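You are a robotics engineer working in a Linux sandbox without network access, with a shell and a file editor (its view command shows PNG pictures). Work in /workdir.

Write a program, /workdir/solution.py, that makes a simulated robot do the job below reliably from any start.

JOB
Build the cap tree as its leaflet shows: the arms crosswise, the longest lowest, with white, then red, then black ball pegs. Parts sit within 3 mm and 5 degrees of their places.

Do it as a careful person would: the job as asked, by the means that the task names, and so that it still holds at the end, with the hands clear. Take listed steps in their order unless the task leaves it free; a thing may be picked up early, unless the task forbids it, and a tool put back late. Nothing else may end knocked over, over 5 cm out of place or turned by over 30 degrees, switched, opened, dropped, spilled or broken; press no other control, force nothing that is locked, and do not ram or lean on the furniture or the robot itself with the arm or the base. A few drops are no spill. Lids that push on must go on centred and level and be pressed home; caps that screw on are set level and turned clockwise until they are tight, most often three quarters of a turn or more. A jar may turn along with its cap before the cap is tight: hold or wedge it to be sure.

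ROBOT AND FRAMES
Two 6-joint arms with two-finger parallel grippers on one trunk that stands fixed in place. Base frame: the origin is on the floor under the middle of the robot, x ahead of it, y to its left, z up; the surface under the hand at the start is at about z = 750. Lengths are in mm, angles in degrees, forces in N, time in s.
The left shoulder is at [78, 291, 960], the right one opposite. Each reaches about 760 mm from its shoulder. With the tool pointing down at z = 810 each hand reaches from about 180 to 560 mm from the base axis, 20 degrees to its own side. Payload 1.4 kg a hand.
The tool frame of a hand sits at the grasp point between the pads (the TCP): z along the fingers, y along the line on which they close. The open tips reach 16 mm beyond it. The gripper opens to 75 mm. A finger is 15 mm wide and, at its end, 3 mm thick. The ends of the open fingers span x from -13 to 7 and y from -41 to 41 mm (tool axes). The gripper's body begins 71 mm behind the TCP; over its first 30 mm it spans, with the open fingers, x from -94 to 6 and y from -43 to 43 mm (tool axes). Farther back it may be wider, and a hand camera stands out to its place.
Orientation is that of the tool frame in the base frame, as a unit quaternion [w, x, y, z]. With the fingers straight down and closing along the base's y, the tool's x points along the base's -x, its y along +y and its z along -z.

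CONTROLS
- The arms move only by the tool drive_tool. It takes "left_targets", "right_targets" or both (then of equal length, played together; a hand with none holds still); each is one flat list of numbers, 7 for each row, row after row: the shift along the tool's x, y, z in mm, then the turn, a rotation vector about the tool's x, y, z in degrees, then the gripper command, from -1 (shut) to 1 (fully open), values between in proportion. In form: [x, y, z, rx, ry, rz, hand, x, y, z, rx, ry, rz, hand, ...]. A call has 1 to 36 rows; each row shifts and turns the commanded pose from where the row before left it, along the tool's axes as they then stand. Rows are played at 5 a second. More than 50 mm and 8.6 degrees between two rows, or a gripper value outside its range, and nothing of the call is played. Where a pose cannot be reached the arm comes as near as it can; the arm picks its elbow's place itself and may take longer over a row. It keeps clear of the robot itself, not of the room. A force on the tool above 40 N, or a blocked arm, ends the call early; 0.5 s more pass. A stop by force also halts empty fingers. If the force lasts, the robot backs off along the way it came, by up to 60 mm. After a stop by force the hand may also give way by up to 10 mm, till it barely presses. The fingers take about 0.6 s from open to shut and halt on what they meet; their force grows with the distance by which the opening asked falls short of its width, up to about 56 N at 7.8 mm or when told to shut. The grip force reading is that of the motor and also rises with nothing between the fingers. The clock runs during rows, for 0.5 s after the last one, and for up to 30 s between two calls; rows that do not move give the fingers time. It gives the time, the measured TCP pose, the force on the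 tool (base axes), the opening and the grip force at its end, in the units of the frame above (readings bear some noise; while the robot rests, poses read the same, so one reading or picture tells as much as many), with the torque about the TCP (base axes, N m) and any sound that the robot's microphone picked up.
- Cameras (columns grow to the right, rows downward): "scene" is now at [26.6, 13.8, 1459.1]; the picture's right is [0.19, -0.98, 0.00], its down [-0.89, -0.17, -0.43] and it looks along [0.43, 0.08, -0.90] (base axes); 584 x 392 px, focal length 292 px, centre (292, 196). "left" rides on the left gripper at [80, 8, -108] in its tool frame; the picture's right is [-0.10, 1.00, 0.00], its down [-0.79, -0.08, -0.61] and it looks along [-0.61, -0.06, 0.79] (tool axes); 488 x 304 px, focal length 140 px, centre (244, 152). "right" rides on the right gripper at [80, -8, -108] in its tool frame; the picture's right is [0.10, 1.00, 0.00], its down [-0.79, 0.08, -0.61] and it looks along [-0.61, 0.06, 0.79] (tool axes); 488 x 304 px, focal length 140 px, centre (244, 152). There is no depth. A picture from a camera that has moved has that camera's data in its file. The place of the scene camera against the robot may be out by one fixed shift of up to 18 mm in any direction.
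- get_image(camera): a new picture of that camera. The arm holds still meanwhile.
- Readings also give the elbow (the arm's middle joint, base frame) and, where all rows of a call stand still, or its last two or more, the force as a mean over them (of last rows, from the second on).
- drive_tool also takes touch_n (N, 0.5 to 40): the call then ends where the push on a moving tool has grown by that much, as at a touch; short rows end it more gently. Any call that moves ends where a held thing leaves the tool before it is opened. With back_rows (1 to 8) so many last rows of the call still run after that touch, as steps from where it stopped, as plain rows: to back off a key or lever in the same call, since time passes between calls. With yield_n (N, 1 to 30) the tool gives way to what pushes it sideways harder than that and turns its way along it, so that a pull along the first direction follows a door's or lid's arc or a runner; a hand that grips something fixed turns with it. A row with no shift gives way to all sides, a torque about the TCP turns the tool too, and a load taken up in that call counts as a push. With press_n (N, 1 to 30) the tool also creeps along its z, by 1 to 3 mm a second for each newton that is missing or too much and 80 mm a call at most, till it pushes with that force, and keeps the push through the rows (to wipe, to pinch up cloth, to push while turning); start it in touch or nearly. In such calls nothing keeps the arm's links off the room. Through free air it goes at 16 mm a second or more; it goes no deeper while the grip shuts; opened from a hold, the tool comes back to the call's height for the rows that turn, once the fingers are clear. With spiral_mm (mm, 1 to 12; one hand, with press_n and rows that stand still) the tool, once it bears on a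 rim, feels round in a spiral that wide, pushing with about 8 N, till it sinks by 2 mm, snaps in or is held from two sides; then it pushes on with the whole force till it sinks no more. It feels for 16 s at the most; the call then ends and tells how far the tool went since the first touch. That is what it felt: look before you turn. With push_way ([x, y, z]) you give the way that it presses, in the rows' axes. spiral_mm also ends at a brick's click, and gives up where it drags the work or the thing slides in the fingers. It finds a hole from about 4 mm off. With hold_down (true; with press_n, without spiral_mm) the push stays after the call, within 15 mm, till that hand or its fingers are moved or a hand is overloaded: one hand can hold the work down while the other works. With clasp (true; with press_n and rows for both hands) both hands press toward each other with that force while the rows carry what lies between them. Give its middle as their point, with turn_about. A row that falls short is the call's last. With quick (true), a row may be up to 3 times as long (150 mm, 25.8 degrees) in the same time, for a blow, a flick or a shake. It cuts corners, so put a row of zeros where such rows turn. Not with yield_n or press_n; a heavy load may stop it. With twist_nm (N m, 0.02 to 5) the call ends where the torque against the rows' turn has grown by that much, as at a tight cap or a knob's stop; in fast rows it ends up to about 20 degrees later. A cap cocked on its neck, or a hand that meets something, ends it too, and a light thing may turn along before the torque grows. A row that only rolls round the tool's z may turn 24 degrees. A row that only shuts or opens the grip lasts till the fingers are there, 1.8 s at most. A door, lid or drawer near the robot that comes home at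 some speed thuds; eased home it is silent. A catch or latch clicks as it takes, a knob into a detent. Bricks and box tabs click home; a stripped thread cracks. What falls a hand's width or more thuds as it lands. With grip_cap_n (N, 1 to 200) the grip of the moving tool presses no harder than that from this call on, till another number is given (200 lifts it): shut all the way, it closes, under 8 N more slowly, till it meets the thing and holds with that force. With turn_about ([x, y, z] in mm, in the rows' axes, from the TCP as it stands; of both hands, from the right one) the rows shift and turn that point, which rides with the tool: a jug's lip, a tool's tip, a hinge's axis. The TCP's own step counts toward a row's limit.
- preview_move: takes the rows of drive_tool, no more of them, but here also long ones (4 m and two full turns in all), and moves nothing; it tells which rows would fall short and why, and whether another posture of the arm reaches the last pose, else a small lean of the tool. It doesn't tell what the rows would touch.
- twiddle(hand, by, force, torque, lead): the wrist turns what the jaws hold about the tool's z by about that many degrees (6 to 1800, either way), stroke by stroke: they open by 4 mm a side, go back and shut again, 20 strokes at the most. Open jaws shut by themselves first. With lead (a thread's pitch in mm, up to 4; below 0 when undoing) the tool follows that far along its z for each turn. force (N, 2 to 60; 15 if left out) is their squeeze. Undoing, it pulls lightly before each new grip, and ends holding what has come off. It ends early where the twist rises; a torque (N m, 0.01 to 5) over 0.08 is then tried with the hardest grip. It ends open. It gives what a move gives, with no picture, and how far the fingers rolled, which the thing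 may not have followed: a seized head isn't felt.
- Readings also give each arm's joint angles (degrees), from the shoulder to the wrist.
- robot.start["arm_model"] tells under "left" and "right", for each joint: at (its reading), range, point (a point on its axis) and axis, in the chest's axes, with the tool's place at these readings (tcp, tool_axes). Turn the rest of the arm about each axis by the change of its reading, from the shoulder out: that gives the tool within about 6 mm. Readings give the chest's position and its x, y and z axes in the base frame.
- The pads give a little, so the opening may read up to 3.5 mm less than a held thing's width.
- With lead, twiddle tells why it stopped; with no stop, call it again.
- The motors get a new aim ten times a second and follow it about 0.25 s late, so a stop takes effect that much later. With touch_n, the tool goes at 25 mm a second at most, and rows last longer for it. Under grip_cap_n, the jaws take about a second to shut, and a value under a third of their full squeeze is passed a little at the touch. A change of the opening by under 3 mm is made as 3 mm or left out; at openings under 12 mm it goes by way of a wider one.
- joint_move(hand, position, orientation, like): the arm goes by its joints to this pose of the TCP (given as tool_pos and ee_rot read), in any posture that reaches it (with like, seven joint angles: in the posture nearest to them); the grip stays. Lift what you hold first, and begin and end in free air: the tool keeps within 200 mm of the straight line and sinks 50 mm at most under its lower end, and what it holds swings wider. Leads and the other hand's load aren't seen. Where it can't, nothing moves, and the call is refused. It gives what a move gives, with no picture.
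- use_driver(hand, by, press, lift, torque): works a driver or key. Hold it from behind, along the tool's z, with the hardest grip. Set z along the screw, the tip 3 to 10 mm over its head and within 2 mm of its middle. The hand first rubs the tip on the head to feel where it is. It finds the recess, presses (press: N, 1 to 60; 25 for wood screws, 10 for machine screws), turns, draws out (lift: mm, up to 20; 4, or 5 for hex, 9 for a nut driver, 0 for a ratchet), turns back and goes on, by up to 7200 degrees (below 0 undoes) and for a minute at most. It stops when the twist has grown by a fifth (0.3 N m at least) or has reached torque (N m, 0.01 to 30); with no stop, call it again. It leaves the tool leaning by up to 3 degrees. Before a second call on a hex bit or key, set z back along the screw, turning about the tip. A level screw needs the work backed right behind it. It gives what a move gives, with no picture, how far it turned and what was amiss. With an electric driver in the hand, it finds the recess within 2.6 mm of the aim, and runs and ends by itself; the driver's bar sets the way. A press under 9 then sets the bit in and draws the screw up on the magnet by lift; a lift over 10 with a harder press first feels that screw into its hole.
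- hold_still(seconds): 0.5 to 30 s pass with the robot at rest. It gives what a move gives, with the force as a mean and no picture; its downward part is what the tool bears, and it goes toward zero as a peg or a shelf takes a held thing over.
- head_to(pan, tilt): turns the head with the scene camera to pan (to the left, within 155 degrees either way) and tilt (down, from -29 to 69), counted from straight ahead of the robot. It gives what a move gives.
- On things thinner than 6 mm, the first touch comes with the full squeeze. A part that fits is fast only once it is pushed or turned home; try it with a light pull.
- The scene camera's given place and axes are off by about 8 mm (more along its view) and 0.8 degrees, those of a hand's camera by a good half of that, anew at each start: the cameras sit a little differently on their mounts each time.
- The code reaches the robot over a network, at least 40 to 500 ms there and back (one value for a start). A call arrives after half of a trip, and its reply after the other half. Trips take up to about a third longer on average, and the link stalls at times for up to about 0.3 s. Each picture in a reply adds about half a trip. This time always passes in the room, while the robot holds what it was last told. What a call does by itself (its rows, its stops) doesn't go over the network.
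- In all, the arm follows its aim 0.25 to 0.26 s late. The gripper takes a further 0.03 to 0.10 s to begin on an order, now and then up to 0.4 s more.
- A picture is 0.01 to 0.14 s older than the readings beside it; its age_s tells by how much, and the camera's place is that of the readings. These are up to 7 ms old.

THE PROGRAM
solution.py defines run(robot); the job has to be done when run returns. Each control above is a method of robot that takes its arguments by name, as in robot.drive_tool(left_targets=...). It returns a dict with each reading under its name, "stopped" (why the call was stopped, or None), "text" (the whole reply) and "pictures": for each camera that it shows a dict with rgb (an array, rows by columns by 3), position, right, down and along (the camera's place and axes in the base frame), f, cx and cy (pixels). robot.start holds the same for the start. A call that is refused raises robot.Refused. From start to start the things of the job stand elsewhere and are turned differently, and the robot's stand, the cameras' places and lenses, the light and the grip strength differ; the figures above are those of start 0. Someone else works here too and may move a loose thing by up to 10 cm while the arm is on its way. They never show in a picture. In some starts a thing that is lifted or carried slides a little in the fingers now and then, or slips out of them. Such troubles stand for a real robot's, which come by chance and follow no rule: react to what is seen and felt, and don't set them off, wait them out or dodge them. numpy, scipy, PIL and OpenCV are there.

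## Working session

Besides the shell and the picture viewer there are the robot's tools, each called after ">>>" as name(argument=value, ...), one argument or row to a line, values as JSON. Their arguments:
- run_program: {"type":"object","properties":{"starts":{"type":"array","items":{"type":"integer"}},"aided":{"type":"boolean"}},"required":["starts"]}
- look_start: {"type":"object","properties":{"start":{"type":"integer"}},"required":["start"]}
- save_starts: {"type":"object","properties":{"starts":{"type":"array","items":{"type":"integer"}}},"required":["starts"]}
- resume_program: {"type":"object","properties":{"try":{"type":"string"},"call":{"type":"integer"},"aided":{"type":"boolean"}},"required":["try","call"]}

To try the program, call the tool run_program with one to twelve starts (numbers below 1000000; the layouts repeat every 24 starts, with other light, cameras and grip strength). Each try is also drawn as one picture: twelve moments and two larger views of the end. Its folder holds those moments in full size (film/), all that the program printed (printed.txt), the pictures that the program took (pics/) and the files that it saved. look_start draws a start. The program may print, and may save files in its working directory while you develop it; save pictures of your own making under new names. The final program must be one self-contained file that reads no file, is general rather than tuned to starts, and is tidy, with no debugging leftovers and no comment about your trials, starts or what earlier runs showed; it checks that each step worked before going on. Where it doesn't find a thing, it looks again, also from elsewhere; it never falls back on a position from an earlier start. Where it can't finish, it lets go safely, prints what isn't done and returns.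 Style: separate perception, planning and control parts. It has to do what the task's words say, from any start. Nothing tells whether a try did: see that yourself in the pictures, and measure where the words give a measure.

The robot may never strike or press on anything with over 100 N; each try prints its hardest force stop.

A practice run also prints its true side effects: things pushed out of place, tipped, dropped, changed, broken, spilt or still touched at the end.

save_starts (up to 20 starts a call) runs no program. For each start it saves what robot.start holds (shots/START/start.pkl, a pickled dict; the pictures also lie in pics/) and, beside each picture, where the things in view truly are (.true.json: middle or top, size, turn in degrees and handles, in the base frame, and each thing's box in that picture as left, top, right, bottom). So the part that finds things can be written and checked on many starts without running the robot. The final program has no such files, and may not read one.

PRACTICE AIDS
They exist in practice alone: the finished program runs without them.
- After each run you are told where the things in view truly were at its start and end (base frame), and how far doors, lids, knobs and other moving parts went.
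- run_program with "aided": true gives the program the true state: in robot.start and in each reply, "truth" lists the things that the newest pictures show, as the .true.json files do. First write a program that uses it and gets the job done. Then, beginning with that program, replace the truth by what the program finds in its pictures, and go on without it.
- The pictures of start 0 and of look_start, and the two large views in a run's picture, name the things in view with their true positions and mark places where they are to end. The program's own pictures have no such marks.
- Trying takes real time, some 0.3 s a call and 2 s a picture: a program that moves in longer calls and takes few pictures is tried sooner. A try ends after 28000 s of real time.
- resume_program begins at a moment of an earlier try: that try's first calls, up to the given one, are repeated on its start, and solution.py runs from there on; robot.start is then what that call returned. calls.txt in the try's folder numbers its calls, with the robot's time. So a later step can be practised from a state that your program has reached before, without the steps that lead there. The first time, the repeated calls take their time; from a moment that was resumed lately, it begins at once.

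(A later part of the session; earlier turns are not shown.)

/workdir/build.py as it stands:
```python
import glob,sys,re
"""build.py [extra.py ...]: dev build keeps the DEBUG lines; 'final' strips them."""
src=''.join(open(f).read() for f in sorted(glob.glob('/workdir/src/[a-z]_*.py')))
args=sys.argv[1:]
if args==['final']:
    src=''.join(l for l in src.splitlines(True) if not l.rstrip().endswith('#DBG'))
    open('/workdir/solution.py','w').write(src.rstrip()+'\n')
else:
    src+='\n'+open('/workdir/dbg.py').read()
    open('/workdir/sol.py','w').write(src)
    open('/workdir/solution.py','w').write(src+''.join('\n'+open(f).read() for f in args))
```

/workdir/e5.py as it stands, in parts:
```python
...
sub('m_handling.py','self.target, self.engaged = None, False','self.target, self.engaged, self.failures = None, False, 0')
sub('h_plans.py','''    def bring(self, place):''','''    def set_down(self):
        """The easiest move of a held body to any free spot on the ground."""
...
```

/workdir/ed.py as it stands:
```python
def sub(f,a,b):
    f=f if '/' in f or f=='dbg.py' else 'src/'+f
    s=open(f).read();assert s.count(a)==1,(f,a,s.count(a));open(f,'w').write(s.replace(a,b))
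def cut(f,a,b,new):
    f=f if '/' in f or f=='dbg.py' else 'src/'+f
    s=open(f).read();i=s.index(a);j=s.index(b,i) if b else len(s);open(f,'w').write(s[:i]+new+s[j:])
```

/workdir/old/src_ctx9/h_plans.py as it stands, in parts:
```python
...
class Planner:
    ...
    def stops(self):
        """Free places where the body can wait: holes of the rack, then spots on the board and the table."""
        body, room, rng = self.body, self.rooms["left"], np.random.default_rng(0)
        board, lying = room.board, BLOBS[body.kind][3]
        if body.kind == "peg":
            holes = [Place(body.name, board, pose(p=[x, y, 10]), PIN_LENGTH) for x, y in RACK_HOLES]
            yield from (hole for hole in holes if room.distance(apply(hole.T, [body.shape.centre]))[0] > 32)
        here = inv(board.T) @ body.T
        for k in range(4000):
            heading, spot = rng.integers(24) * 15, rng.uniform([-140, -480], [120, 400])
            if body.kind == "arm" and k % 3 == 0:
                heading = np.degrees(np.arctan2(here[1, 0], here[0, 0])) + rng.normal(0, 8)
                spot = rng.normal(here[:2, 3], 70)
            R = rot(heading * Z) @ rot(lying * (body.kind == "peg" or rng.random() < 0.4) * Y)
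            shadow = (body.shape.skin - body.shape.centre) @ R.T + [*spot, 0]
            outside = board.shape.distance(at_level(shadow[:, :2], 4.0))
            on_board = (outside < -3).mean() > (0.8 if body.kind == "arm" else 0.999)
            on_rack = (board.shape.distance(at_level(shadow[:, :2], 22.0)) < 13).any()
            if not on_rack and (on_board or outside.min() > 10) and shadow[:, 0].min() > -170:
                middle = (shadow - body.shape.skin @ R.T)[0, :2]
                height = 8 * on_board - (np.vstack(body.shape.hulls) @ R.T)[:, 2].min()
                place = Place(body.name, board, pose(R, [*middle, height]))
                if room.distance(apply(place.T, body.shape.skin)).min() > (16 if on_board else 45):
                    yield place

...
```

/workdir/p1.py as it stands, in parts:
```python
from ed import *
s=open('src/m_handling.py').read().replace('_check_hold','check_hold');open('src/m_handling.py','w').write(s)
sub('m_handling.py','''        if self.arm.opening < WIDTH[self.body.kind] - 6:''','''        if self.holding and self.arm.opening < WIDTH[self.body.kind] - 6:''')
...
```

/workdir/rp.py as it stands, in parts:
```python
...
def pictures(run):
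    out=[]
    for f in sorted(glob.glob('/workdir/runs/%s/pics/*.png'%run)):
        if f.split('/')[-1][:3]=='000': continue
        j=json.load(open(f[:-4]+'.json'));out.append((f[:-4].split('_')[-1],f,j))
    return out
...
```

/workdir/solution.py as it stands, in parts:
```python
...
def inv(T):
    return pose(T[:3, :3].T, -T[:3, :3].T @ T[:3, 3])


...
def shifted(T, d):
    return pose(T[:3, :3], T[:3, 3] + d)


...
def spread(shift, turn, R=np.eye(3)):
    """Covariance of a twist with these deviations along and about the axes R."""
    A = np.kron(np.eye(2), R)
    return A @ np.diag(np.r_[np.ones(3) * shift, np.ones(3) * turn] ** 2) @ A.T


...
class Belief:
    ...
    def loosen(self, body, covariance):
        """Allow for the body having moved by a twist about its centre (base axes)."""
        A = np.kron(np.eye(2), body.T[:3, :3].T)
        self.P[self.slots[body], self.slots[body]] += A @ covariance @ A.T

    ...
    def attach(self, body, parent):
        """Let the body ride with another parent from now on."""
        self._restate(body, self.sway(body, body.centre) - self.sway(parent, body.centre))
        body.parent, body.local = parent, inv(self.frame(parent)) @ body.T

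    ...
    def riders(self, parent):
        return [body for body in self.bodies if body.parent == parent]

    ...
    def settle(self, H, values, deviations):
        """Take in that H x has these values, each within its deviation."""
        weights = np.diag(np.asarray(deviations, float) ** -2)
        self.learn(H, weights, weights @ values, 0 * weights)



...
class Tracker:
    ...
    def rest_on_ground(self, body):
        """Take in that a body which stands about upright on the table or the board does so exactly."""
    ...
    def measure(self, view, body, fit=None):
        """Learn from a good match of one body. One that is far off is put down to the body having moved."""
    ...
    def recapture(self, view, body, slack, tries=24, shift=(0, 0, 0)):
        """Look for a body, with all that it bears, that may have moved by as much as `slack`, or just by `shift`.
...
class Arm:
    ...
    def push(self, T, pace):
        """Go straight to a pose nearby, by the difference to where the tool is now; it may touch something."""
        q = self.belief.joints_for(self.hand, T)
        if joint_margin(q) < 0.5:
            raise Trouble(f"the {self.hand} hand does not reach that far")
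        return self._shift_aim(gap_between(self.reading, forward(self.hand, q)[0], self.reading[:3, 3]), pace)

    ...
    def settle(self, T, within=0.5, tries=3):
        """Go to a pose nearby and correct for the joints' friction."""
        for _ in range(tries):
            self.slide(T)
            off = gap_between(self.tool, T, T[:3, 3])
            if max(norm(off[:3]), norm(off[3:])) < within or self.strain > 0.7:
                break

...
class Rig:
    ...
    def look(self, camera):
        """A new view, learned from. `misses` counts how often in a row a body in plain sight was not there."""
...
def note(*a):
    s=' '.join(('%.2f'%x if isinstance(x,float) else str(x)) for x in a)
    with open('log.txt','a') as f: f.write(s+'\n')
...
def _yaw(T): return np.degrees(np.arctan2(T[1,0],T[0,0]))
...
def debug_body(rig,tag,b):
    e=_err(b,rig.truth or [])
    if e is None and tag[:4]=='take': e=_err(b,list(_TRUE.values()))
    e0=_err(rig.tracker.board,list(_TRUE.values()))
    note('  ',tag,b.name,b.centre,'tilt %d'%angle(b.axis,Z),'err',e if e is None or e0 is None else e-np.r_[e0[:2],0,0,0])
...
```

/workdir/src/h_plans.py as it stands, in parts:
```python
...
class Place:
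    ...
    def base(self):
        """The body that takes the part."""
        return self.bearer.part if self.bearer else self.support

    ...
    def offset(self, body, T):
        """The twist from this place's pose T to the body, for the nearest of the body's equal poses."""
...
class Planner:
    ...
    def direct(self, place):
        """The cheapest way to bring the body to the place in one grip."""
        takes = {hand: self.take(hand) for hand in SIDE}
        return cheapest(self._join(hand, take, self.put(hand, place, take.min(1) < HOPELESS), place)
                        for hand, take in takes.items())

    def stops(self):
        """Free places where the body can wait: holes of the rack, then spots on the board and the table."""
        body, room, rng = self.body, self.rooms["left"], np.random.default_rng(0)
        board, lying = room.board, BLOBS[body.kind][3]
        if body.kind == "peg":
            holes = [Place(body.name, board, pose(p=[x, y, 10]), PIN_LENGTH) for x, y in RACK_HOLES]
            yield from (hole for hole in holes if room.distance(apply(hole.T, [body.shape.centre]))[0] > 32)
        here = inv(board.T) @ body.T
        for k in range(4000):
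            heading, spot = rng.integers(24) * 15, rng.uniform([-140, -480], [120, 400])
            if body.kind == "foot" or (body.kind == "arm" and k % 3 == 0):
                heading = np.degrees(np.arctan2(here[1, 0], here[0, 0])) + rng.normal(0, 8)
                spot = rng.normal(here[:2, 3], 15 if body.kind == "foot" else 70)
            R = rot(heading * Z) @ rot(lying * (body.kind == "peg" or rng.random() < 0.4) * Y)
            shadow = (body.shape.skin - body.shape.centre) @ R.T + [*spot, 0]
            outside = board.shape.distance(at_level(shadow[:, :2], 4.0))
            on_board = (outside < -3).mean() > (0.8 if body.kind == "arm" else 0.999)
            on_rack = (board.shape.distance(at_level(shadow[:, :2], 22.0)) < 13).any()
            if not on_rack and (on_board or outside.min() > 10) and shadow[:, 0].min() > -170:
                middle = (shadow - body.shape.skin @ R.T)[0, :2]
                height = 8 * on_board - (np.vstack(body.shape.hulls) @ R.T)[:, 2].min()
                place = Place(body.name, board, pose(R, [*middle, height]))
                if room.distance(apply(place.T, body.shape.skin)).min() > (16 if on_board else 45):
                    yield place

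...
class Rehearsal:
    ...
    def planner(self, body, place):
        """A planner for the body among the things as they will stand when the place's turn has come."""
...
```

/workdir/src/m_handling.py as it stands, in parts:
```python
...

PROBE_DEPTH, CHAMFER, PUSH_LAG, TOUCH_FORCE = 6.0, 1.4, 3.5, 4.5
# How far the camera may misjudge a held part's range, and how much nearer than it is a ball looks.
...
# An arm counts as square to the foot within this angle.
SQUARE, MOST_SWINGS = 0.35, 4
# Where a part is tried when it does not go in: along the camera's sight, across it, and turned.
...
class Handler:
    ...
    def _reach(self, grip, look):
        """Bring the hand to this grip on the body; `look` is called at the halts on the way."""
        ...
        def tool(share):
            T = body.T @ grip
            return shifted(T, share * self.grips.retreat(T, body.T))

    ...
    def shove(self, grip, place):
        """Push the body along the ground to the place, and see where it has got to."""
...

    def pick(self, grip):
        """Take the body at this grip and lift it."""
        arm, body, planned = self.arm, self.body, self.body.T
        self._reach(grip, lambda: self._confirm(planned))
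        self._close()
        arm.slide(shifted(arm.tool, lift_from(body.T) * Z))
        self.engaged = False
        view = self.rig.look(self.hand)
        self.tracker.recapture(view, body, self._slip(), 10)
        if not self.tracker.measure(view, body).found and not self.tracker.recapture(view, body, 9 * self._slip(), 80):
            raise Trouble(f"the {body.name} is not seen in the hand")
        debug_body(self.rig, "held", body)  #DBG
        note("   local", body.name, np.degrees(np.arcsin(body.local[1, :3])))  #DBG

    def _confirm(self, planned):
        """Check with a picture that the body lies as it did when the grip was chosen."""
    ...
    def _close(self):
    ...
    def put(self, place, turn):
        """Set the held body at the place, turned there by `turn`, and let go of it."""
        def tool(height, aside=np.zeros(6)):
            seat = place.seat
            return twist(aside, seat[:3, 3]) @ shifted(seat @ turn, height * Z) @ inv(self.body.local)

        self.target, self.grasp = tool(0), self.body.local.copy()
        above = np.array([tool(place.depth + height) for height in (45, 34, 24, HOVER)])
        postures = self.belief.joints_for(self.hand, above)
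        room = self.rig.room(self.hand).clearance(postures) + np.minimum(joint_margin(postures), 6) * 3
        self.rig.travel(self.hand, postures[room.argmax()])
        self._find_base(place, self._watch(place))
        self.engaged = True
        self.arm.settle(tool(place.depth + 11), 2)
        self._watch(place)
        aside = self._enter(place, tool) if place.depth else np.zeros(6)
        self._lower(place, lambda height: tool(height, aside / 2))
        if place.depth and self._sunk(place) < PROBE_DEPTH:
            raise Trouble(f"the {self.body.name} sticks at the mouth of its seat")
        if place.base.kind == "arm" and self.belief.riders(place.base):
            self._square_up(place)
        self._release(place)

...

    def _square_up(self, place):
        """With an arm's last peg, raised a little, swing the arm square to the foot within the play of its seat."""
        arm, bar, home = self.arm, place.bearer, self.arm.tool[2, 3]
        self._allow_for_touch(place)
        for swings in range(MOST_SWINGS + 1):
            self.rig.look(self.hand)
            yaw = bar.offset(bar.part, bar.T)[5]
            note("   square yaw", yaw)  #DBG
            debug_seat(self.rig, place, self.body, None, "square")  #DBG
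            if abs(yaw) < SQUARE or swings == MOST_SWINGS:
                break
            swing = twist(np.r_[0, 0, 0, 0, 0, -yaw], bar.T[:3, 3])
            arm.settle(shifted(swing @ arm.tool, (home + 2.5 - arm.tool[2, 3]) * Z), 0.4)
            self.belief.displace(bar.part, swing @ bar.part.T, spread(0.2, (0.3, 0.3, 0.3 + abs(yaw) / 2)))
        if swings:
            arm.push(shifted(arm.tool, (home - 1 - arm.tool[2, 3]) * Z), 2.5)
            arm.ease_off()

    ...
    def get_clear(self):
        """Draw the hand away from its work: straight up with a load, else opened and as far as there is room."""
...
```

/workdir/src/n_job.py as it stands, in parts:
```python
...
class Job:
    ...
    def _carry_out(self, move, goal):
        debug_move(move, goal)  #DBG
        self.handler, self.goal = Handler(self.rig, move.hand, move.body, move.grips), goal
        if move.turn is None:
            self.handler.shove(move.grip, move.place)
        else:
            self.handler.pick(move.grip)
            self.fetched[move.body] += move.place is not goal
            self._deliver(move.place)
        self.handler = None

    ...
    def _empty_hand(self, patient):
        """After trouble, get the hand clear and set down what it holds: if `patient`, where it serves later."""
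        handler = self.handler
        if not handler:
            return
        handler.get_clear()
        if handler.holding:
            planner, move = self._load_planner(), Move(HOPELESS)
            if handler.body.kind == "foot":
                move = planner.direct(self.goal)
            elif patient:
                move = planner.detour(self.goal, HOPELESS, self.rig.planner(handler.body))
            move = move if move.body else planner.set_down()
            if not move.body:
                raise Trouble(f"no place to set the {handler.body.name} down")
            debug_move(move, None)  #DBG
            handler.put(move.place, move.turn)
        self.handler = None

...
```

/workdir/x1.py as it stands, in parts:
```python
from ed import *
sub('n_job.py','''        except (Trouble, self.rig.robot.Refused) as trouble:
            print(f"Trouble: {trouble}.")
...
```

View /workdir/m.png

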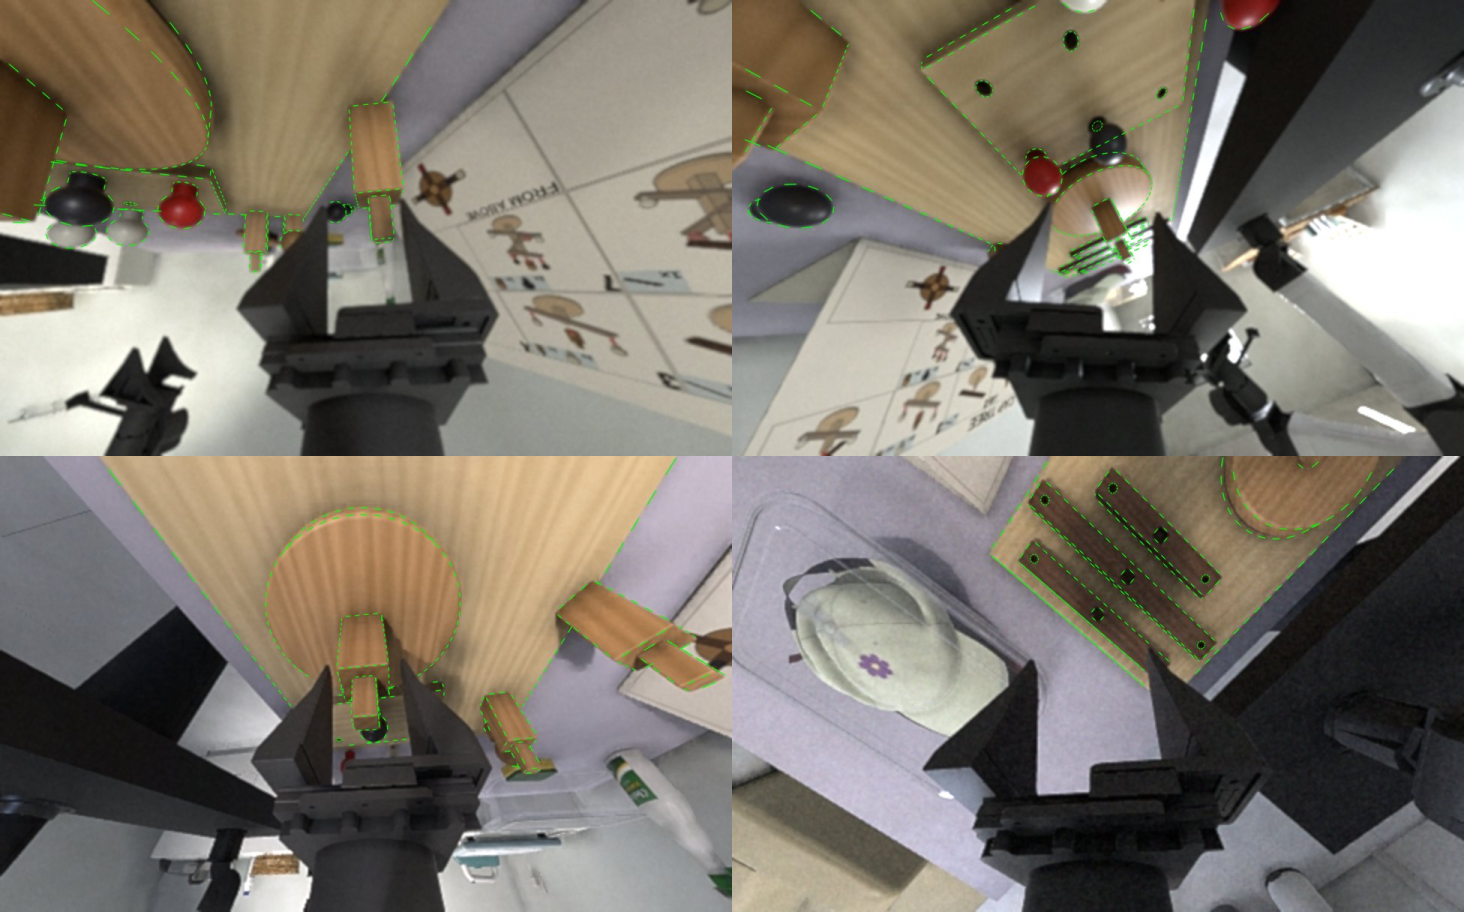

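```bash
cd /workdir && cp -r src old/src_ctx10a && cat > e1.py <<'EOF'
from ed import *
sub('m_handling.py','''        if place.base.kind == "arm" and self.belief.riders(place.base):
            self._square_up(place)
''','''        if place.base.kind == "foot" and self.body.kind == "arm":
            self._feel_heading(place, tool)
        if place.base.kind == "arm" and self.belief.riders(place.base):
            self._square_up(place)
''')
sub('m_handling.py','''    def _square_up(self, place):
''','''    def _feel_heading(self, place, tool):
        """Turn the first arm against the flank of the tenon, which tells the foot's heading better than pictures."""
        belief, body, foot = self.belief, self.body, place.support
        for side in (1, -1, 1, -1):
            self.arm.settle(tool(2), 1)
            self.arm.push(tool(2, np.r_[0, 0, 0, 0, 0, side * (PLAY + 4)]), 8)
            belief.loosen(body, spread(0.5, (0.3, 0.3, 2)))
            self.tracker.measure(self.rig.look(self.hand), body)
            note("   FEEL", side, place.offset(body, place.T), "foot", [t['yaw'] for t in self.rig.truth if t['name'] in ('tree foot', 'long arm')], _yaw(foot.T), _yaw(body.T), np.array(self.arm.reply[self.hand + "_moment"]) * 10)  #DBG
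        raise SystemExit

    def _square_up(self, place):
''')
sub('m_handling.py','SQUARE, MOST_SWINGS = 0.35, 4','SQUARE, MOST_SWINGS, PLAY = 0.35, 4, 3.6')
sub('m_handling.py','''    def pick(self, grip):
''','''    def drag(self, grip, place):
        """Slide a body that is too heavy to lift along the board to the place, with some of its weight taken."""
        arm, body, planned = self.arm, self.body, self.body.T
        self._reach(grip, lambda: self._confirm(planned))
        self._close()
        try:
            arm.push(shifted(arm.tool, RELIEF * Z), 3)
            for _ in range(2):
                arm.push(place.T @ inv(body.local), 6)
        finally:
            if self.holding:
                self.belief.attach(body, None)
                self.belief.loosen(body, spread(2, (1, 1, 3)))
            arm.aim = arm.reading
        self.get_clear()
        self.tracker.recapture(self.rig.look(self.hand), body, spread((5, 5, 1), (1, 1, 5)), 6)
        self.tracker.rest_on_ground(body)
        debug_body(self.rig, "dragged", body)  #DBG

    def pick(self, grip):
''')
sub('m_handling.py','PROBE_DEPTH, CHAMFER, PUSH_LAG, TOUCH_FORCE = 6.0, 1.4, 3.5, 4.5','PROBE_DEPTH, CHAMFER, PUSH_LAG, TOUCH_FORCE, RELIEF = 6.0, 1.4, 3.5, 4.5, 6.0')
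sub('n_job.py','''            self.handler.shove(move.grip, move.place)
        else:''','''            self.handler.shove(move.grip, move.place)
        elif move.body.kind == "foot":
            self.handler.drag(move.grip, move.place)
        else:''')
sub('n_job.py','''            if handler.body.kind == "foot":
                move = planner.direct(self.goal)
            elif patient:
''','''            if patient:
''')
sub('h_plans.py','''            if body.kind == "foot" or (body.kind == "arm" and k % 3 == 0):''','''            if body.kind == "arm" and k % 3 == 0:''')
sub('h_plans.py','''rng.normal(here[:2, 3], 15 if body.kind == "foot" else 70)''','''rng.normal(here[:2, 3], 70)''')
EOF
python3 e1.py && python3 build.py && python3 lint.py solution.py; for s in 48 18 21 25; do grep -n "^MOVE long" runs/024_start$s/log.txt | head -1; done
```

```text
attr? room.min 1623
attr? room.argmax 2517
attr? (share * place).sum 663
127:MOVE long arm [366.2 336.1 765.1] left cost 0.2 direct griptilt 20 op 51 z [ 35.  -0. -94.] [ 34.   3. -94.]
84:MOVE long arm [369.1 337.3 765.3] left cost 0.2 direct griptilt 20 op 51 z [ 34.  -0. -94.] [  3. -34. -94.]
89:MOVE long arm [413.7 210.5 764.8] left cost 0.3 direct griptilt 20 op 51 z [ 34.  -2. -94.] [-10. -33. -94.]
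131:MOVE long arm [522.4 371.4 765. ] left cost 0.2 direct griptilt 20 op 51 z [ 34.  -1. -94.] [ 33.  10. -94.]
```

>>> run_program(
  starts=[25,18,21,54],
  aided=true,
)

```text
start 25: the program ran to its end; ended at 208 s after 104 calls; force stops 0; side effects: tree arm long is still touched; picture: runs/025_start25/film.png
truly, at the start (base frame, mm): tree foot middle [476.0, 143.0, 819.0], turned -94.0 degrees; long arm middle [515.0, 380.0, 765.0], turned 0.0 degrees; ball peg middle [334.0, 2.0, 780.0], turned -143.0 degrees; ball peg middle [477.0, -159.0, 780.0], turned 39.0 degrees; trunk block middle [686.0, 115.0, 810.0], turned -32.0 degrees; medium arm middle [515.0, 445.0, 765.0], turned 0.0 degrees; ball peg middle [391.0, -145.0, 780.0], turned -76.0 degrees; ball peg middle [534.0, 5.0, 790.0], turned 23.0 degrees; trunk block middle [640.0, -30.0, 810.0], turned -90.0 degrees; short arm middle [550.0, 291.0, 765.0], turned 179.0 degrees; ball peg middle [591.0, -147.0, 780.0], turned 75.0 degrees; ball peg middle [462.0, 5.0, 790.0], turned -90.0 degrees; tree top middle [661.0, -92.0, 796.0], turned 158.0 degrees; cap tree board middle [515.0, 170.0, 761.0], turned -90.0 degrees; lint roller middle [615.0, -508.0, 776.0], turned 82.0 degrees; lint roller roll middle [622.0, -457.0, 776.0], turned to 0.0 degrees (shut 0.0, open 360.0)
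truly, at the end (base frame, mm): tree foot middle [433.0, 146.0, 819.0], turned -76.0 degrees; long arm middle [433.0, 146.0, 857.0], turned 12.0 degrees; ball peg middle [334.0, 2.0, 780.0], turned -143.0 degrees; ball peg middle [477.0, -159.0, 780.0], turned 39.0 degrees; trunk block middle [399.0, 552.0, 802.0], turned 15.0 degrees; medium arm middle [515.0, 445.0, 765.0], turned 0.0 degrees; ball peg middle [391.0, -145.0, 780.0], turned -76.0 degrees; ball peg middle [534.0, 5.0, 790.0], turned 23.0 degrees; trunk block middle [640.0, -30.0, 810.0], turned -90.0 degrees; short arm middle [550.0, 291.0, 765.0], turned 179.0 degrees; ball peg middle [591.0, -147.0, 780.0], turned 75.0 degrees; ball peg middle [462.0, 5.0, 790.0], turned -90.0 degrees; tree top middle [661.0, -92.0, 796.0], turned 158.0 degrees; cap tree board middle [515.0, 170.0, 761.0], turned -90.0 degrees; lint roller roll middle [622.0, -457.0, 776.0], turned to 0.0 degrees (shut 0.0, open 360.0); lint roller middle [615.0, -508.0, 776.0], turned 82.0 degrees
truly, parts that move: lint roller roll turns from 0 (shut) to 360 (open) degrees: 0 at the start, 0 to 0 on the way, 0 at the end

start 18: the program ran to its end; ended at 198 s after 150 calls; force stops 0; side effects: tree arm long is still touched; picture: runs/025_start18/film.png
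truly, at the start (base frame, mm): tree foot middle [296.0, 96.0, 819.0], turned 98.0 degrees; long arm middle [365.0, 330.0, 765.0], turned 0.0 degrees; ball peg middle [251.0, -181.0, 788.0], turned 63.0 degrees; ball peg middle [412.0, -183.0, 788.0], turned 97.0 degrees; trunk block middle [487.0, 201.0, 810.0], turned 88.0 degrees; medium arm middle [365.0, 395.0, 765.0], turned 0.0 degrees; ball peg middle [384.0, -45.0, 790.0], turned -90.0 degrees; ball peg middle [203.0, -42.0, 788.0], turned 19.0 degrees; trunk block middle [346.0, -185.0, 810.0], turned 72.0 degrees; short arm middle [365.0, 265.0, 765.0], turned 0.0 degrees; ball peg middle [384.0, -120.0, 790.0], turned -90.0 degrees; ball peg middle [487.0, -67.0, 788.0], turned -116.0 degrees; tree top middle [478.0, -141.0, 796.0], turned -114.0 degrees; cap tree board middle [365.0, 120.0, 761.0], turned -90.0 degrees; cap brush middle [459.0, -328.0, 766.0], turned -62.0 degrees; cap tree leaflet middle [690.0, 194.0, 883.0], turned -84.0 degrees
truly, at the end (base frame, mm): tree foot middle [294.0, 109.0, 819.0], turned 93.0 degrees; long arm middle [294.0, 109.0, 858.0], turned -89.0 degrees; ball peg middle [251.0, -181.0, 788.0], turned 63.0 degrees; ball peg middle [412.0, -183.0, 788.0], turned 97.0 degrees; trunk block middle [487.0, 201.0, 810.0], turned 88.0 degrees; medium arm middle [365.0, 395.0, 765.0], turned 0.0 degrees; ball peg middle [384.0, -45.0, 790.0], turned -90.0 degrees; ball peg middle [203.0, -42.0, 788.0], turned 19.0 degrees; trunk block middle [346.0, -185.0, 810.0], turned 72.0 degrees; short arm middle [365.0, 265.0, 765.0], turned 0.0 degrees; ball peg middle [384.0, -120.0, 790.0], turned -90.0 degrees; ball peg middle [487.0, -67.0, 788.0], turned -116.0 degrees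; tree top middle [460.0, -109.0, 796.0], turned -114.0 degrees; cap tree board middle [365.0, 120.0, 761.0], turned -90.0 degrees; lint roller roll middle [472.0, -507.0, 776.0], turned to 0.0 degrees (shut 0.0, open 360.0); cap brush middle [459.0, -328.0, 766.0], turned -62.0 degrees
truly, parts that move: lint roller roll turns from 0 (shut) to 360 (open) degrees: 0 at the start, 0 to 0 on the way, 0 at the end

start 21: the program ran to its end; ended at 184 s after 98 calls; force stops 0; side effects: tree arm long is still touched; picture: runs/025_start21/film.png
truly, at the start (base frame, mm): tree foot middle [343.0, 12.0, 819.0], turned 75.0 degrees; long arm middle [415.0, 230.0, 765.0], turned 0.0 degrees; ball peg middle [234.0, -190.0, 780.0], turned 138.0 degrees; ball peg middle [345.0, -303.0, 780.0], turned -4.0 degrees; trunk block middle [522.0, -21.0, 810.0], turned -138.0 degrees; medium arm middle [362.0, 307.0, 765.0], turned 3.0 degrees; ball peg middle [434.0, -145.0, 790.0], turned -90.0 degrees; ball peg middle [406.0, -487.0, 766.0], turned 14.0 degrees; trunk block middle [580.0, -184.0, 810.0], turned -117.0 degrees; short arm middle [415.0, 165.0, 765.0], turned 0.0 degrees; ball peg middle [503.0, -272.0, 788.0], turned 21.0 degrees; ball peg middle [262.0, -283.0, 788.0], turned 59.0 degrees; tree top middle [570.0, -246.0, 796.0], turned 179.0 degrees; cap tree board middle [415.0, 20.0, 761.0], turned -90.0 degrees; cap brush middle [509.0, -428.0, 766.0], turned -62.0 degrees
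truly, at the end (base frame, mm): tree foot middle [339.0, 14.0, 819.0], turned 70.0 degrees; long arm middle [339.0, 14.0, 859.0], turned -112.0 degrees; ball peg middle [234.0, -190.0, 780.0], turned 138.0 degrees; ball peg middle [345.0, -303.0, 780.0], turned -4.0 degrees; trunk block middle [522.0, -21.0, 810.0], turned -138.0 degrees; medium arm middle [362.0, 307.0, 765.0], turned 3.0 degrees; ball peg middle [434.0, -145.0, 790.0], turned -90.0 degrees; ball peg middle [406.0, -487.0, 766.0], turned 14.0 degrees; trunk block middle [580.0, -184.0, 810.0], turned -117.0 degrees; short arm middle [350.0, -396.0, 757.0], turned 30.0 degrees; ball peg middle [503.0, -272.0, 788.0], turned 21.0 degrees; ball peg middle [262.0, -283.0, 788.0], turned 59.0 degrees; tree top middle [570.0, -246.0, 796.0], turned 179.0 degrees; cap tree board middle [415.0, 20.0, 761.0], turned -90.0 degrees; cap brush middle [509.0, -428.0, 766.0], turned -62.0 degrees; lint roller roll middle [522.0, -607.0, 776.0], turned to 0.0 degrees (shut 0.0, open 360.0)
truly, parts that move: lint roller roll turns from 0 (shut) to 360 (open) degrees: 0 at the start, 0 to 0 on the way, 0 at the end

start 54: the program ran to its end; ended at 257 s after 118 calls; force stops 0; side effects: tree arm long is still touched; picture: runs/025_start54/film.png
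truly, at the start (base frame, mm): tree foot middle [485.0, 20.0, 819.0], turned -90.0 degrees; long arm middle [465.0, 230.0, 765.0], turned 0.0 degrees; ball peg middle [610.0, -185.0, 788.0], turned 15.0 degrees; ball peg middle [412.0, -220.0, 790.0], turned -90.0 degrees; trunk block middle [614.0, 32.0, 810.0], turned -173.0 degrees; medium arm middle [465.0, 295.0, 765.0], turned 0.0 degrees; ball peg middle [512.0, -297.0, 780.0], turned 52.0 degrees; ball peg middle [548.0, -202.0, 788.0], turned -174.0 degrees; trunk block middle [530.0, -141.0, 810.0], turned -100.0 degrees; short arm middle [465.0, 165.0, 765.0], turned 0.0 degrees; ball peg middle [399.0, -272.0, 788.0], turned -94.0 degrees; ball peg middle [295.0, -308.0, 780.0], turned -3.0 degrees; tree top middle [569.0, -330.0, 772.0], turned -22.0 degrees; cap tree board middle [465.0, 20.0, 761.0], turned -90.0 degrees; cap brush middle [557.0, -429.0, 766.0], turned -60.0 degrees
truly, at the end (base frame, mm): tree foot middle [481.0, 23.0, 819.0], turned -95.0 degrees; long arm middle [481.0, 23.0, 855.0], turned -7.0 degrees; ball peg middle [610.0, -185.0, 788.0], turned 15.0 degrees; ball peg middle [412.0, -220.0, 790.0], turned -90.0 degrees; trunk block middle [335.0, 397.0, 802.0], turned -120.0 degrees; medium arm middle [465.0, 295.0, 765.0], turned 0.0 degrees; ball peg middle [486.0, -330.0, 766.0], turned 84.0 degrees; ball peg middle [548.0, -202.0, 788.0], turned -174.0 degrees; trunk block middle [530.0, -141.0, 810.0], turned -100.0 degrees; short arm middle [465.0, 165.0, 765.0], turned 0.0 degrees; ball peg middle [399.0, -272.0, 788.0], turned -94.0 degrees; ball peg middle [295.0, -308.0, 780.0], turned -3.0 degrees; tree top middle [569.0, -330.0, 772.0], turned -22.0 degrees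; cap tree board middle [465.0, 20.0, 761.0], turned -90.0 degrees; cap tree leaflet middle [792.0, -79.0, 883.0], turned -84.0 degrees; cap brush middle [557.0, -429.0, 766.0], turned -60.0 degrees
truly, parts that move: lint roller roll turns from 0 (shut) to 360 (open) degrees: 0 at the start, 0 to 0 on the way, 0 at the end
Misplaced: something has been moved.
```

```bash
cd /workdir && grep -h -B3 "FEEL" runs/025_start*/log.txt | grep -v "^look\|^--" | cut -c1-170; grep -A14 "askew foot" runs/025_start25/log.txt | cut -c1-170
```

```text
play left 1 {} lag [-6.   9.3  0.5  2.   1.3  0.4] F [ 1.9 -2.4 -0.9] gap 33.50 False
play left 4 {} lag [-7.5  9.4  0.3  2.3  2.1  3. ] F [ 2.5 -3.6 -1.7] gap 33.50 False
   FEEL 1 [ 0.6 -2.5  2.8 -0.4 -0.3  4.6] foot [98.0, -79.0] 5.93 100.50 [ 0.9 -1.8 -3.6]
play left 2 {} lag [-7.4 11.  -0.5  2.5  1.6  0.2] F [-0.1 -2.1 -1.4] gap 33.50 False
play left 6 {} lag [-5.7  8.1 -1.1  2.2  1.1 -1.9] F [-0.5 -3.8  1.8] gap 33.50 False
   FEEL -1 [ 0.4  2.5  4.1  0.   0.2 -5.1] foot [93.0, -89.0] 5.67 90.62 [-0.3 -3.2  4.1]
play left 1 {} lag [-6.6  5.8  0.3  1.3  1.7  2.1] F [ 0.7  1.1 -0.4] gap 33.50 False
play left 5 {} lag [-6.7  3.5  0.4  0.8  1.9  3. ] F [ 2.  -1.1 -1.4] gap 33.50 False
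   FEEL 1 [ 0.3 -0.7 -0.6  0.1  0.1  5.4] foot [100.0, -78.0] 6.36 101.79 [-0.3 -1.3 -4.3]
play left 1 {} lag [-5.7  5.3  0.2  1.1  1.4 -1.6] F [ 0.4 -2.2 -2. ] gap 33.50 False
play left 5 {} lag [-5.1  2.   0.2  0.4  1.  -2.3] F [-2.3  0.6  0.8] gap 33.50 False
   FEEL -1 [ 0.2  2.9  3.7  0.2  0.2 -5.8] foot [93.0, -89.0] 6.19 90.41 [-1.  -3.2  4.5]
play left 1 {} lag [-1.   1.2 -1.2  0.6  0.5 -0. ] F [ 2.2 -3.7 -0.9] gap 33.60 False
play left 4 {} lag [ 1.4  1.3 -0.9  0.2  0.3  2.3] F [ 3.2 -0.5  0.7] gap 33.60 False
   FEEL 1 [-0.2 -2.3  1.5 -0.4  0.8  4.9] foot [78.0, -100.0] -105.68 -100.74 [-0.1  3.2 -4.4]
play left 1 {} lag [-1.7  3.9  0.2  1.2  0.1 -1.5] F [ 3.1 -3.9 -2. ] gap 33.60 False
play left 5 {} lag [ 0.6  0.7  0.6  0.4 -0.3 -1.7] F [-1.7 -0.8 -4.7] gap 33.60 False
   FEEL -1 [-2.8  1.4  2.5 -0.  -0.6 -6.6] foot [70.0, -112.0] -106.09 -112.72 [-2.1  0.6  2.8]
play left 1 {} lag [ 1.3 -3.   1.  -0.8  0.2  2.4] F [0.2 0.6 1.1] gap 33.60 False
play left 5 {} lag [-0.9 -1.1  0.8 -0.2  0.5  2.1] F [ 2.5 -0.4 -0.4] gap 33.60 False
   FEEL 1 [ 0.3 -1.2  2.1 -0.6  0.6  7. ] foot [80.0, -98.0] -105.63 -98.62 [-0.1 -1.  -1.7]
play left 1 {} lag [-0.1  2.  -1.1  0.9 -0.6 -3. ] F [ 2.  -2.3  1.5] gap 33.60 False
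play left 5 {} lag [ 0.7  0.8 -1.2  0.7 -0.8 -2.6] F [-0.7  1.3  2.1] gap 33.60 False
   FEEL -1 [-0.4 -0.6  3.9 -0.6  0.1 -7.1] foot [70.0, -112.0] -105.79 -112.93 [1.2 1.8 4.6]
play left 1 {} lag [-3.7  1.  -0.5 -0.2  0.8 -0.6] F [-0.2  1.9 -0.6] gap 33.60 False
play left 4 {} lag [-3.2  1.6 -0.3 -0.1  0.6  2.1] F [-2.5  1.8 -2.7] gap 33.60 False
   FEEL 1 [ 0.3  0.4  2.3 -0.2  0.5  4.8] foot [-69.0, 24.0] 17.78 -157.47 [-2.  -2.2 -4. ]
play left 2 {} lag [-3.4  1.4  0.2  0.2  0.6 -1.3] F [-1.7  1.3 -3.7] gap 33.60 False
play left 5 {} lag [-1.6  1.5  0.2  0.4  0.7 -3. ] F [ 0.   0.5 -0.1] gap 33.60 False
   FEEL -1 [ 1.2  0.4  2.3  0.3  0.2 -3.8] foot [-74.0, 14.0] 16.47 -167.37 [-0.2 -1.1  3.6]
play left 2 {} lag [-3.8  1.   0.1 -0.1  0.9 -0. ] F [ 1.9  0.8 -1.2] gap 33.60 False
play left 4 {} lag [-3.1  0.9 -0.6 -0.3  0.5  2.1] F [ 4.6 -0.5  2.9] gap 33.60 False
   FEEL 1 [0.8 0.5 2.9 0.2 0.6 5.1] foot [-70.0, 22.0] 16.09 -158.85 [-0.7  1.4 -4.7]
play left 2 {} lag [-3.9  0.3  0.2 -0.2  0.6 -1.5] F [-0.3  0.9 -3.2] gap 33.60 False
play left 5 {} lag [-1.  -0.5  0.1 -0.1  0.4 -3. ] F [ 3.1 -3.3  2.7] gap 33.60 False
   FEEL -1 [-2.9 -0.3  3.2  0.6 -0.3 -4.2] foot [-76.0, 12.0] 14.95 -169.24 [2.8 1.9 5.7]
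play left 1 {} lag [-9.6  3.8  1.5  0.6  2.1 -0.5] F [ 5.2 -2.2 -2.1] gap 33.60 False
play left 4 {} lag [-5.3  0.9  0.7  0.   1.   2.1] F [-2.1  3.8 -2.3] gap 33.60 False
   FEEL 1 [-2.3  0.5  5.2  0.5  0.8  4.8] foot [-86.0, 5.0] -89.84 5.01 [-0.1 -3.  -4.5]
play left 1 {} lag [-0.3 -2.6  1.8 -0.1  0.3 -2.7] F [ 1.6 -3.   2.3] gap 33.60 False
play left 5 {} lag [-0.8 -3.1  2.  -0.3 -0.3 -2.7] F [ 2.8 -2.3  2.3] gap 33.60 False
   FEEL -1 [ 0.5 -0.2  0.5  0.4 -0.3 -6.9] foot [-94.0, -6.0] -89.81 -6.72 [1.3 1.2 5.9]
play left 1 {} lag [-1.8 -3.9  1.2 -1.4  0.3  3. ] F [ 3.4 -1.7  0.4] gap 33.60 False
play left 5 {} lag [-0.5 -4.7  1.6 -1.8 -0.2  2.6] F [-4.8  4.1 -1.4] gap 33.60 False
   FEEL 1 [-0.3  0.4  1.8  0.4 -0.3  7.5] foot [-84.0, 8.0] -89.81 7.65 [ 0.4 -2.8 -5. ]
play left 1 {} lag [ 1.9 -6.7  3.7 -1.1 -0.6 -2.1] F [-1.7  1.1 -3.8] gap 33.60 False
play left 4 {} lag [ 1.5 -6.1  3.5 -1.1 -0.7 -1.8] F [ 4.9 -3.5 -1.3] gap 33.60 False
   FEEL -1 [ 0.8 -0.3  0.4  0.3 -0.4 -7.4] foot [-95.0, -7.0] -89.84 -7.27 [2.4 1.9 4.2]
   askew foot [-0.   0.  -0.4]
play left 2 {} lag [ 0.3  0.8  5.2  0.3 -0.2 -0.4] F [-5.3  2.5 -9.8] gap 33.90 False
play left 16 {} lag [-5.8  0.2  4.1 -0.   1.1  0.3] F [ 4.6 -0.2 -8.5] gap 33.90 False
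play left 2 {} lag [-9.2 -0.1  3.1 -0.3  1.9  0.3] F [ 5.9 -0.2 -5.7] gap 33.90 False
play left 3 {} lag [-1.  -0.9  0.6 -0.2 -0.   0.1] F [-0.9  0.1 -0.2] gap 51.90 False
play left 6 {} lag [ 7.1 -0.9 -1.1  0.2 -1.9 -0. ] F [ 0.   0.2 -0.6] gap 51.90 False
look 11 left t176 reg 0.70 bb:77/90 la:84/69 ff:73/96 ma:90/67 sa:86/73 bb:81/91 tt:76/78 wp:65/83 rp:78/84 bp:75/88 bp:70/80
   recapture foot here 60.8 0.73 best 60.9 0.73 c0.97 [ 0.1  0.  -0.1 -0.   0.   0. ] False
   dragged foot [446.5 136.7 819.2] tilt 0 err [-0.9  1.7  0.2  0.4  0.1]
PLAN la 0.3 bb 3.1 wp 0.0 wp 0.0 ma 0.3 bb 5.0E rp 0.0 rp 1.8 sa 2.5 tt 1.8 bp 1.6 bp 2.8
MOVE block [692.  103.1 800.1] left cost 3.5 stop [409.4 545.7 750.1] t0 griptilt 59 op 51 z [ 72. -47. -51.] [ 84.  21. -50.]
play left 3 {} lag [ 6.8 -0.7 -1.5  0.2 -1.8 -0. ] F [ 0.7  0.2 -1.7] gap 51.90 False
play left 18 {} lag [-0.5  0.1 -2.   0.  -0.  -0.5] F [0.8 0.2 1.6] gap 51.90 False
look 12 left t195 reg 0.77 bb:77/47 bb:77/88 bb:90/92 rp:91/86 bp:73/88
   recapture block here 41.2 0.90 best 42.0 0.81 c0.93 [-1.3 -1.5  0.  -0.4  0.9 -8.4] False
```

```bash
cd /workdir && for s in 18 21 25 48 50 54 60 62; do echo -n "$s: "; awk '/^MOVE/{if(p)printf " | ";p=0} /square yaw/{printf "%s ",$3;p=1}' runs/024_start$s/log.txt; echo; grep "END .*arm" runs/024_start$s/log.txt | sed 's/\].*//' | awk '{printf "   %s",$NF}'; echo; done; grep -n -A28 "square yaw" runs/024_start50/log.txt | head -60 | cut -c1-170
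```

```text
18: 1.22 0.32  | 0.66 0.09  | 1.35 0.61 -0.12 
   -0.5   -0.2   -0.4
21: 0.60 0.10  | -0.63 -0.03  | -1.68 -0.83 -0.19 
   -0.6   0.1   -0.3
25: 0.03  | -0.37 0.35  | -1.61 -0.97 0.48 0.27 
   -0.2   -1.   0.5
48: -1.56 -0.63 0.15  | 0.72 0.00  | -1.22 -0.30 
   -0.3   -0.2   0.5
50: 0.89 -0.04  | -0.92 0.05  | -0.87 0.19 
   -1.1   0.5   0.
54: 1.01 0.14  | 0.17  | -0.22 
   -0.9   0.1   0.
60: -0.70 -0.20  | 0.16  | 0.80 -0.02 
   -0.   -0.5   -1.1
62: 0.27  | 2.23 1.09 -0.10  | 0.38 -0.17 
   0.8   -0.5   -1.1
582:   square yaw 0.89
583-   square white peg off [ 0.8  0.1  2.9 -0.6 -0.1 -0. ] bt 0.4 true 0 relerr [ 0.4 -0.2 -1.4 -1.  -1.1]
584-play right 1 {} lag [ 0.3 -1.2  1.  -0.4 -0.3 -0.2] F [ 2.3  1.3 -0.8] gap 35.60 False
585-play right 1 {} lag [ 0.5 -0.9  2.2 -0.1 -0.1 -0.2] F [2.8 1.4 0. ] gap 35.60 False
586-play right 1 {} lag [ 0.2 -0.8  1.6 -0.1  0.2  0. ] F [-2.9 -2.4 -1. ] gap 35.60 False
587-look 77 right t895 reg 0.77 bb:86/54 la:78/64 ff:71/54 ma:83/45 bb:80/82 rp:77/85 wp:86/67
588:   square yaw -0.04
589-   square white peg off [ 1.   0.4  5.  -0.3 -0.2 -0. ] bt 0.2 true 1 relerr [ 0.1  1.2 -1.7 -1.   1.2]
590-play right 2 {} lag [ 0.6  0.4 -0.1 -0.   0.1 -0. ] F [0.8 0.3 0.6] gap 35.60 False
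591-play right 1 {} lag [ 0.6  0.5 -0.1  0.  -0.1  0. ] F [-0.8  0.9  0.3] gap 35.60 False
592-   down white peg off [ 1.2 -1.3  2.1 -0.5 -0.  -0. ] bt 0.2 true 0 relerr [ 1.4 -0.4 -2.6 -1.   0.2]
593-play right 3 {} lag [ 1.3 -0.1  0.5  0.  -0.1  0. ] F [0.6 0.1 0.4] gap 55.60 False
594-play right 6 {} lag [1.5 0.5 2.7 0.1 0.  0.2] F [ 0.7 -0.3 -0.3] gap 55.60 False
595-look 78 right t906 reg 0.70 bb:85/55 la:70/68 ff:71/59 sa:79/73 bb:80/91 rp:83/91 wp:84/92 wp:79/51
596-   recapture white peg here 16.8 0.85 best 16.6 0.86 c0.93 [-0.5 -0.6  0.6 -0.1 -0.8 -0. ] False
597-   after white peg off [ 0.9 -1.8  0.5 -1.4 -2.3 -0. ] bt 0.4 true 0 relerr [ 0.1 -0.5  0.2 -0.8  1.9]
598-PLAN ma 0.8 bb 1.7 rp 1.7 rp 0.5 sa 1.9 tt 1.2 bp 1.7 bp 1.3
599-MOVE medium arm [469.6 350.1 764.6] left cost 0.8 direct griptilt 29 op 51 z [ 50.  -2. -86.] [ 46.  17. -87.]
600-play left 3 {} lag [ 1.2 -2.4 -0.8  0.   0.1 -0. ] F [-0.4 -0.1  0.8] gap 51.70 False
601-play right 17 {} lag [-0.9 -0.1 -1.7  0.1 -0.1  0. ] F [ 1.7 -1.2  1.5] gap 55.60 False
602-play left 11 {} lag [ 0.3 -3.3 -1.2 -0.   0.1  0.2] F [ 2.2  0.5 -0.2] gap 51.70 False
603-look 79 left t919 reg 0.73 bb:90/99 la:60/80 ff:73/54 ma:88/95 sa:84/48 wp:72/44
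604-   recapture medium arm here 38.5 0.89 best 38.6 0.76 c0.96 [14.5 -0.   0.6  2.3  0.4 -0.1] False
605-   confirm q0.89 c0.95 medium arm [470.  350.1 764.6] tilt 1 err [-3.6  1.7 -0.4  0.5  1. ]
606-play left 4 {} lag [ 1.3 -1.8 -1.   0.2  0.1  0.5] F [-0.3 -0.3  0.2] gap 51.70 False
607-play left 1 {} lag [ 1.3 -1.4 -0.2  0.3  0.   0.2] F [-1.2  0.   0. ] gap 51.70 False
608-look 80 left t923 reg 0.82 bb:89/49 ff:71/57 ma:91/88 sa:86/35 tt:81/92
609-   recapture medium arm here 41.6 0.92 best 42.0 0.83 c0.88 [-18.6   0.5   0.8   5.9   0.1   0. ] False
610-   confirm q0.92 c0.89 medium arm [470.2 350.1 764.7] tilt 1 err [-3.5  1.7 -0.3  0.5  1. ]
611-play left 3 {} lag [ 1.7 -0.8 -0.2  0.   0.  -0.1] F [-2.7 -0.6  0.1] gap 51.70 False
612-play left 1 {} lag [ 0.6 -1.1  0.3 -0.3  0.1  0.1] F [-1.3 -0.8 -0.3] gap 51.70 False
613-play left 1 {} lag [ 0.1 -2.  -0.1 -0.3  0.2  0.2] F [ 1.5 -0.6 -0.1] gap 51.70 False
614-play left 3 {} lag [-0.  -2.2  0.1  0.   0.2  0.3] F [-0.7 -0.5  1.1] gap 33.30 False
615-   askew medium arm [ 0.3 -0.  -0. ]
616-play left 3 {} lag [ 2.3 -1.9  1.2  0.  -0.2  0.2] F [-0.4  0.  -1.6] gap 33.30 False
--
861:   square yaw -0.92
862-   square red peg off [-0.2  0.5  1.5 -0.2 -0.2 -0. ] bt 1.0 true 0 relerr [ 0.3  1.  -0.1  0.4 -1.3]
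863-play left 1 {} lag [ 0.1 -2.   0.8 -0.1  0.1  0.1] F [ 4.4 -0.8  0.9] gap 36.10 False
864-play left 1 {} lag [-0.3 -2.4  0.3 -0.3  0.2  0.2] F [-1.6  0.  -1.4] gap 36.10 False
865-play left 1 {} lag [ 0.2 -3.1  1.1 -0.5  0.2  0.2] F [ 3.8 -0.8  0.9] gap 36.10 False
866-look 113 left t1261 reg 0.79 bb:80/99 la:68/97 ff:70/99 ma:88/89 sa:91/95 bb:92/99 bb:89/98 tt:89/56
867:   square yaw 0.05
868-   square red peg off [-0.2  0.3  1.6 -0.2  0.   0. ] bt 1.1 true 0 relerr [ 0.6  0.6  0.2  0.3 -1.2]
869-play left 1 {} lag [-0.4 -3.4  0.8 -0.2  0.4  0.3] F [ 3.5 -1.4  0.7] gap 36.10 False
870-play left 1 {} lag [-0.4 -3.4  1.  -0.2  0.4  0.3] F [ 2.1 -0.9  0.9] gap 36.10 False
871-   down red peg off [ 0.5  0.7 -0.4 -0.4 -0.2 -0. ] bt 1.1 true 0 relerr [ 1.2  2.1 -0.7  0.3 -1.4]
872-play left 3 {} lag [ 0.  -2.5  0.1 -0.4  0.2  0.3] F [-1.8  0.4 -0.6] gap 55.10 False
873-play left 6 {} lag [ 0.3 -1.1  1.4 -0.2 -0.1  0.1] F [ 3.6 -1.3  1.4] gap 55.10 False
874-look 114 left t1275 reg 0.78 bb:83/98 la:73/4 ff:77/99 ma:89/94 sa:93/93 bb:85/99 bb:81/99 tt:68/75 rp:82/94 wp:88/76 bp:80/90
875-   recapture red peg here 16.2 0.86 best 15.5 0.89 c0.94 [ 0.2 -0.2 -0.1  0.6 -1.8  0.8] False
876-   after red peg off [ 1.9  1.2  0.   1.4 -1.8 -0. ] bt 0.8 true 0 relerr [0.8 1.9 0.5 0.1 1.9]
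877-PLAN sa 2.0 tt 1.2 bp 1.7 bp 1.3
878-MOVE short arm [554.6 145.  764.8] left cost 2.0 direct griptilt 40 op 51 z [ 16. -63. -76.] [ 23. -60. -77.]
879-play left 3 {} lag [ 0.3 -1.6  0.5 -0.1  0.1  0.1] F [-0.5  0.1  0.5] gap 52.00 False
880-play left 13 {} lag [-0.1 -2.1  0.1  0.  -0.1  0.1] F [-1.6  0.2  1.3] gap 52.00 False
881-look 115 left t1282 reg 0.75 bb:81/50 la:78/86 ff:74/73 ma:75/94 sa:91/89 tt:82/58 wp:89/66
882-   recapture short arm here 42.0 0.87 best 43.7 0.89 c0.90 [-0.2  0.7  0.4  0.5 -0.1 -0. ] False
883-   confirm q0.91 c0.90 short arm [554.5 145.  764.8] tilt 0 err [-0.5  1.5 -0.2  0.2  0.2]
884-play left 4 {} lag [-0.5 -2.  -0.7  0.2 -0.1  0.1] F [-0.7  0.2  1.2] gap 52.00 False
```

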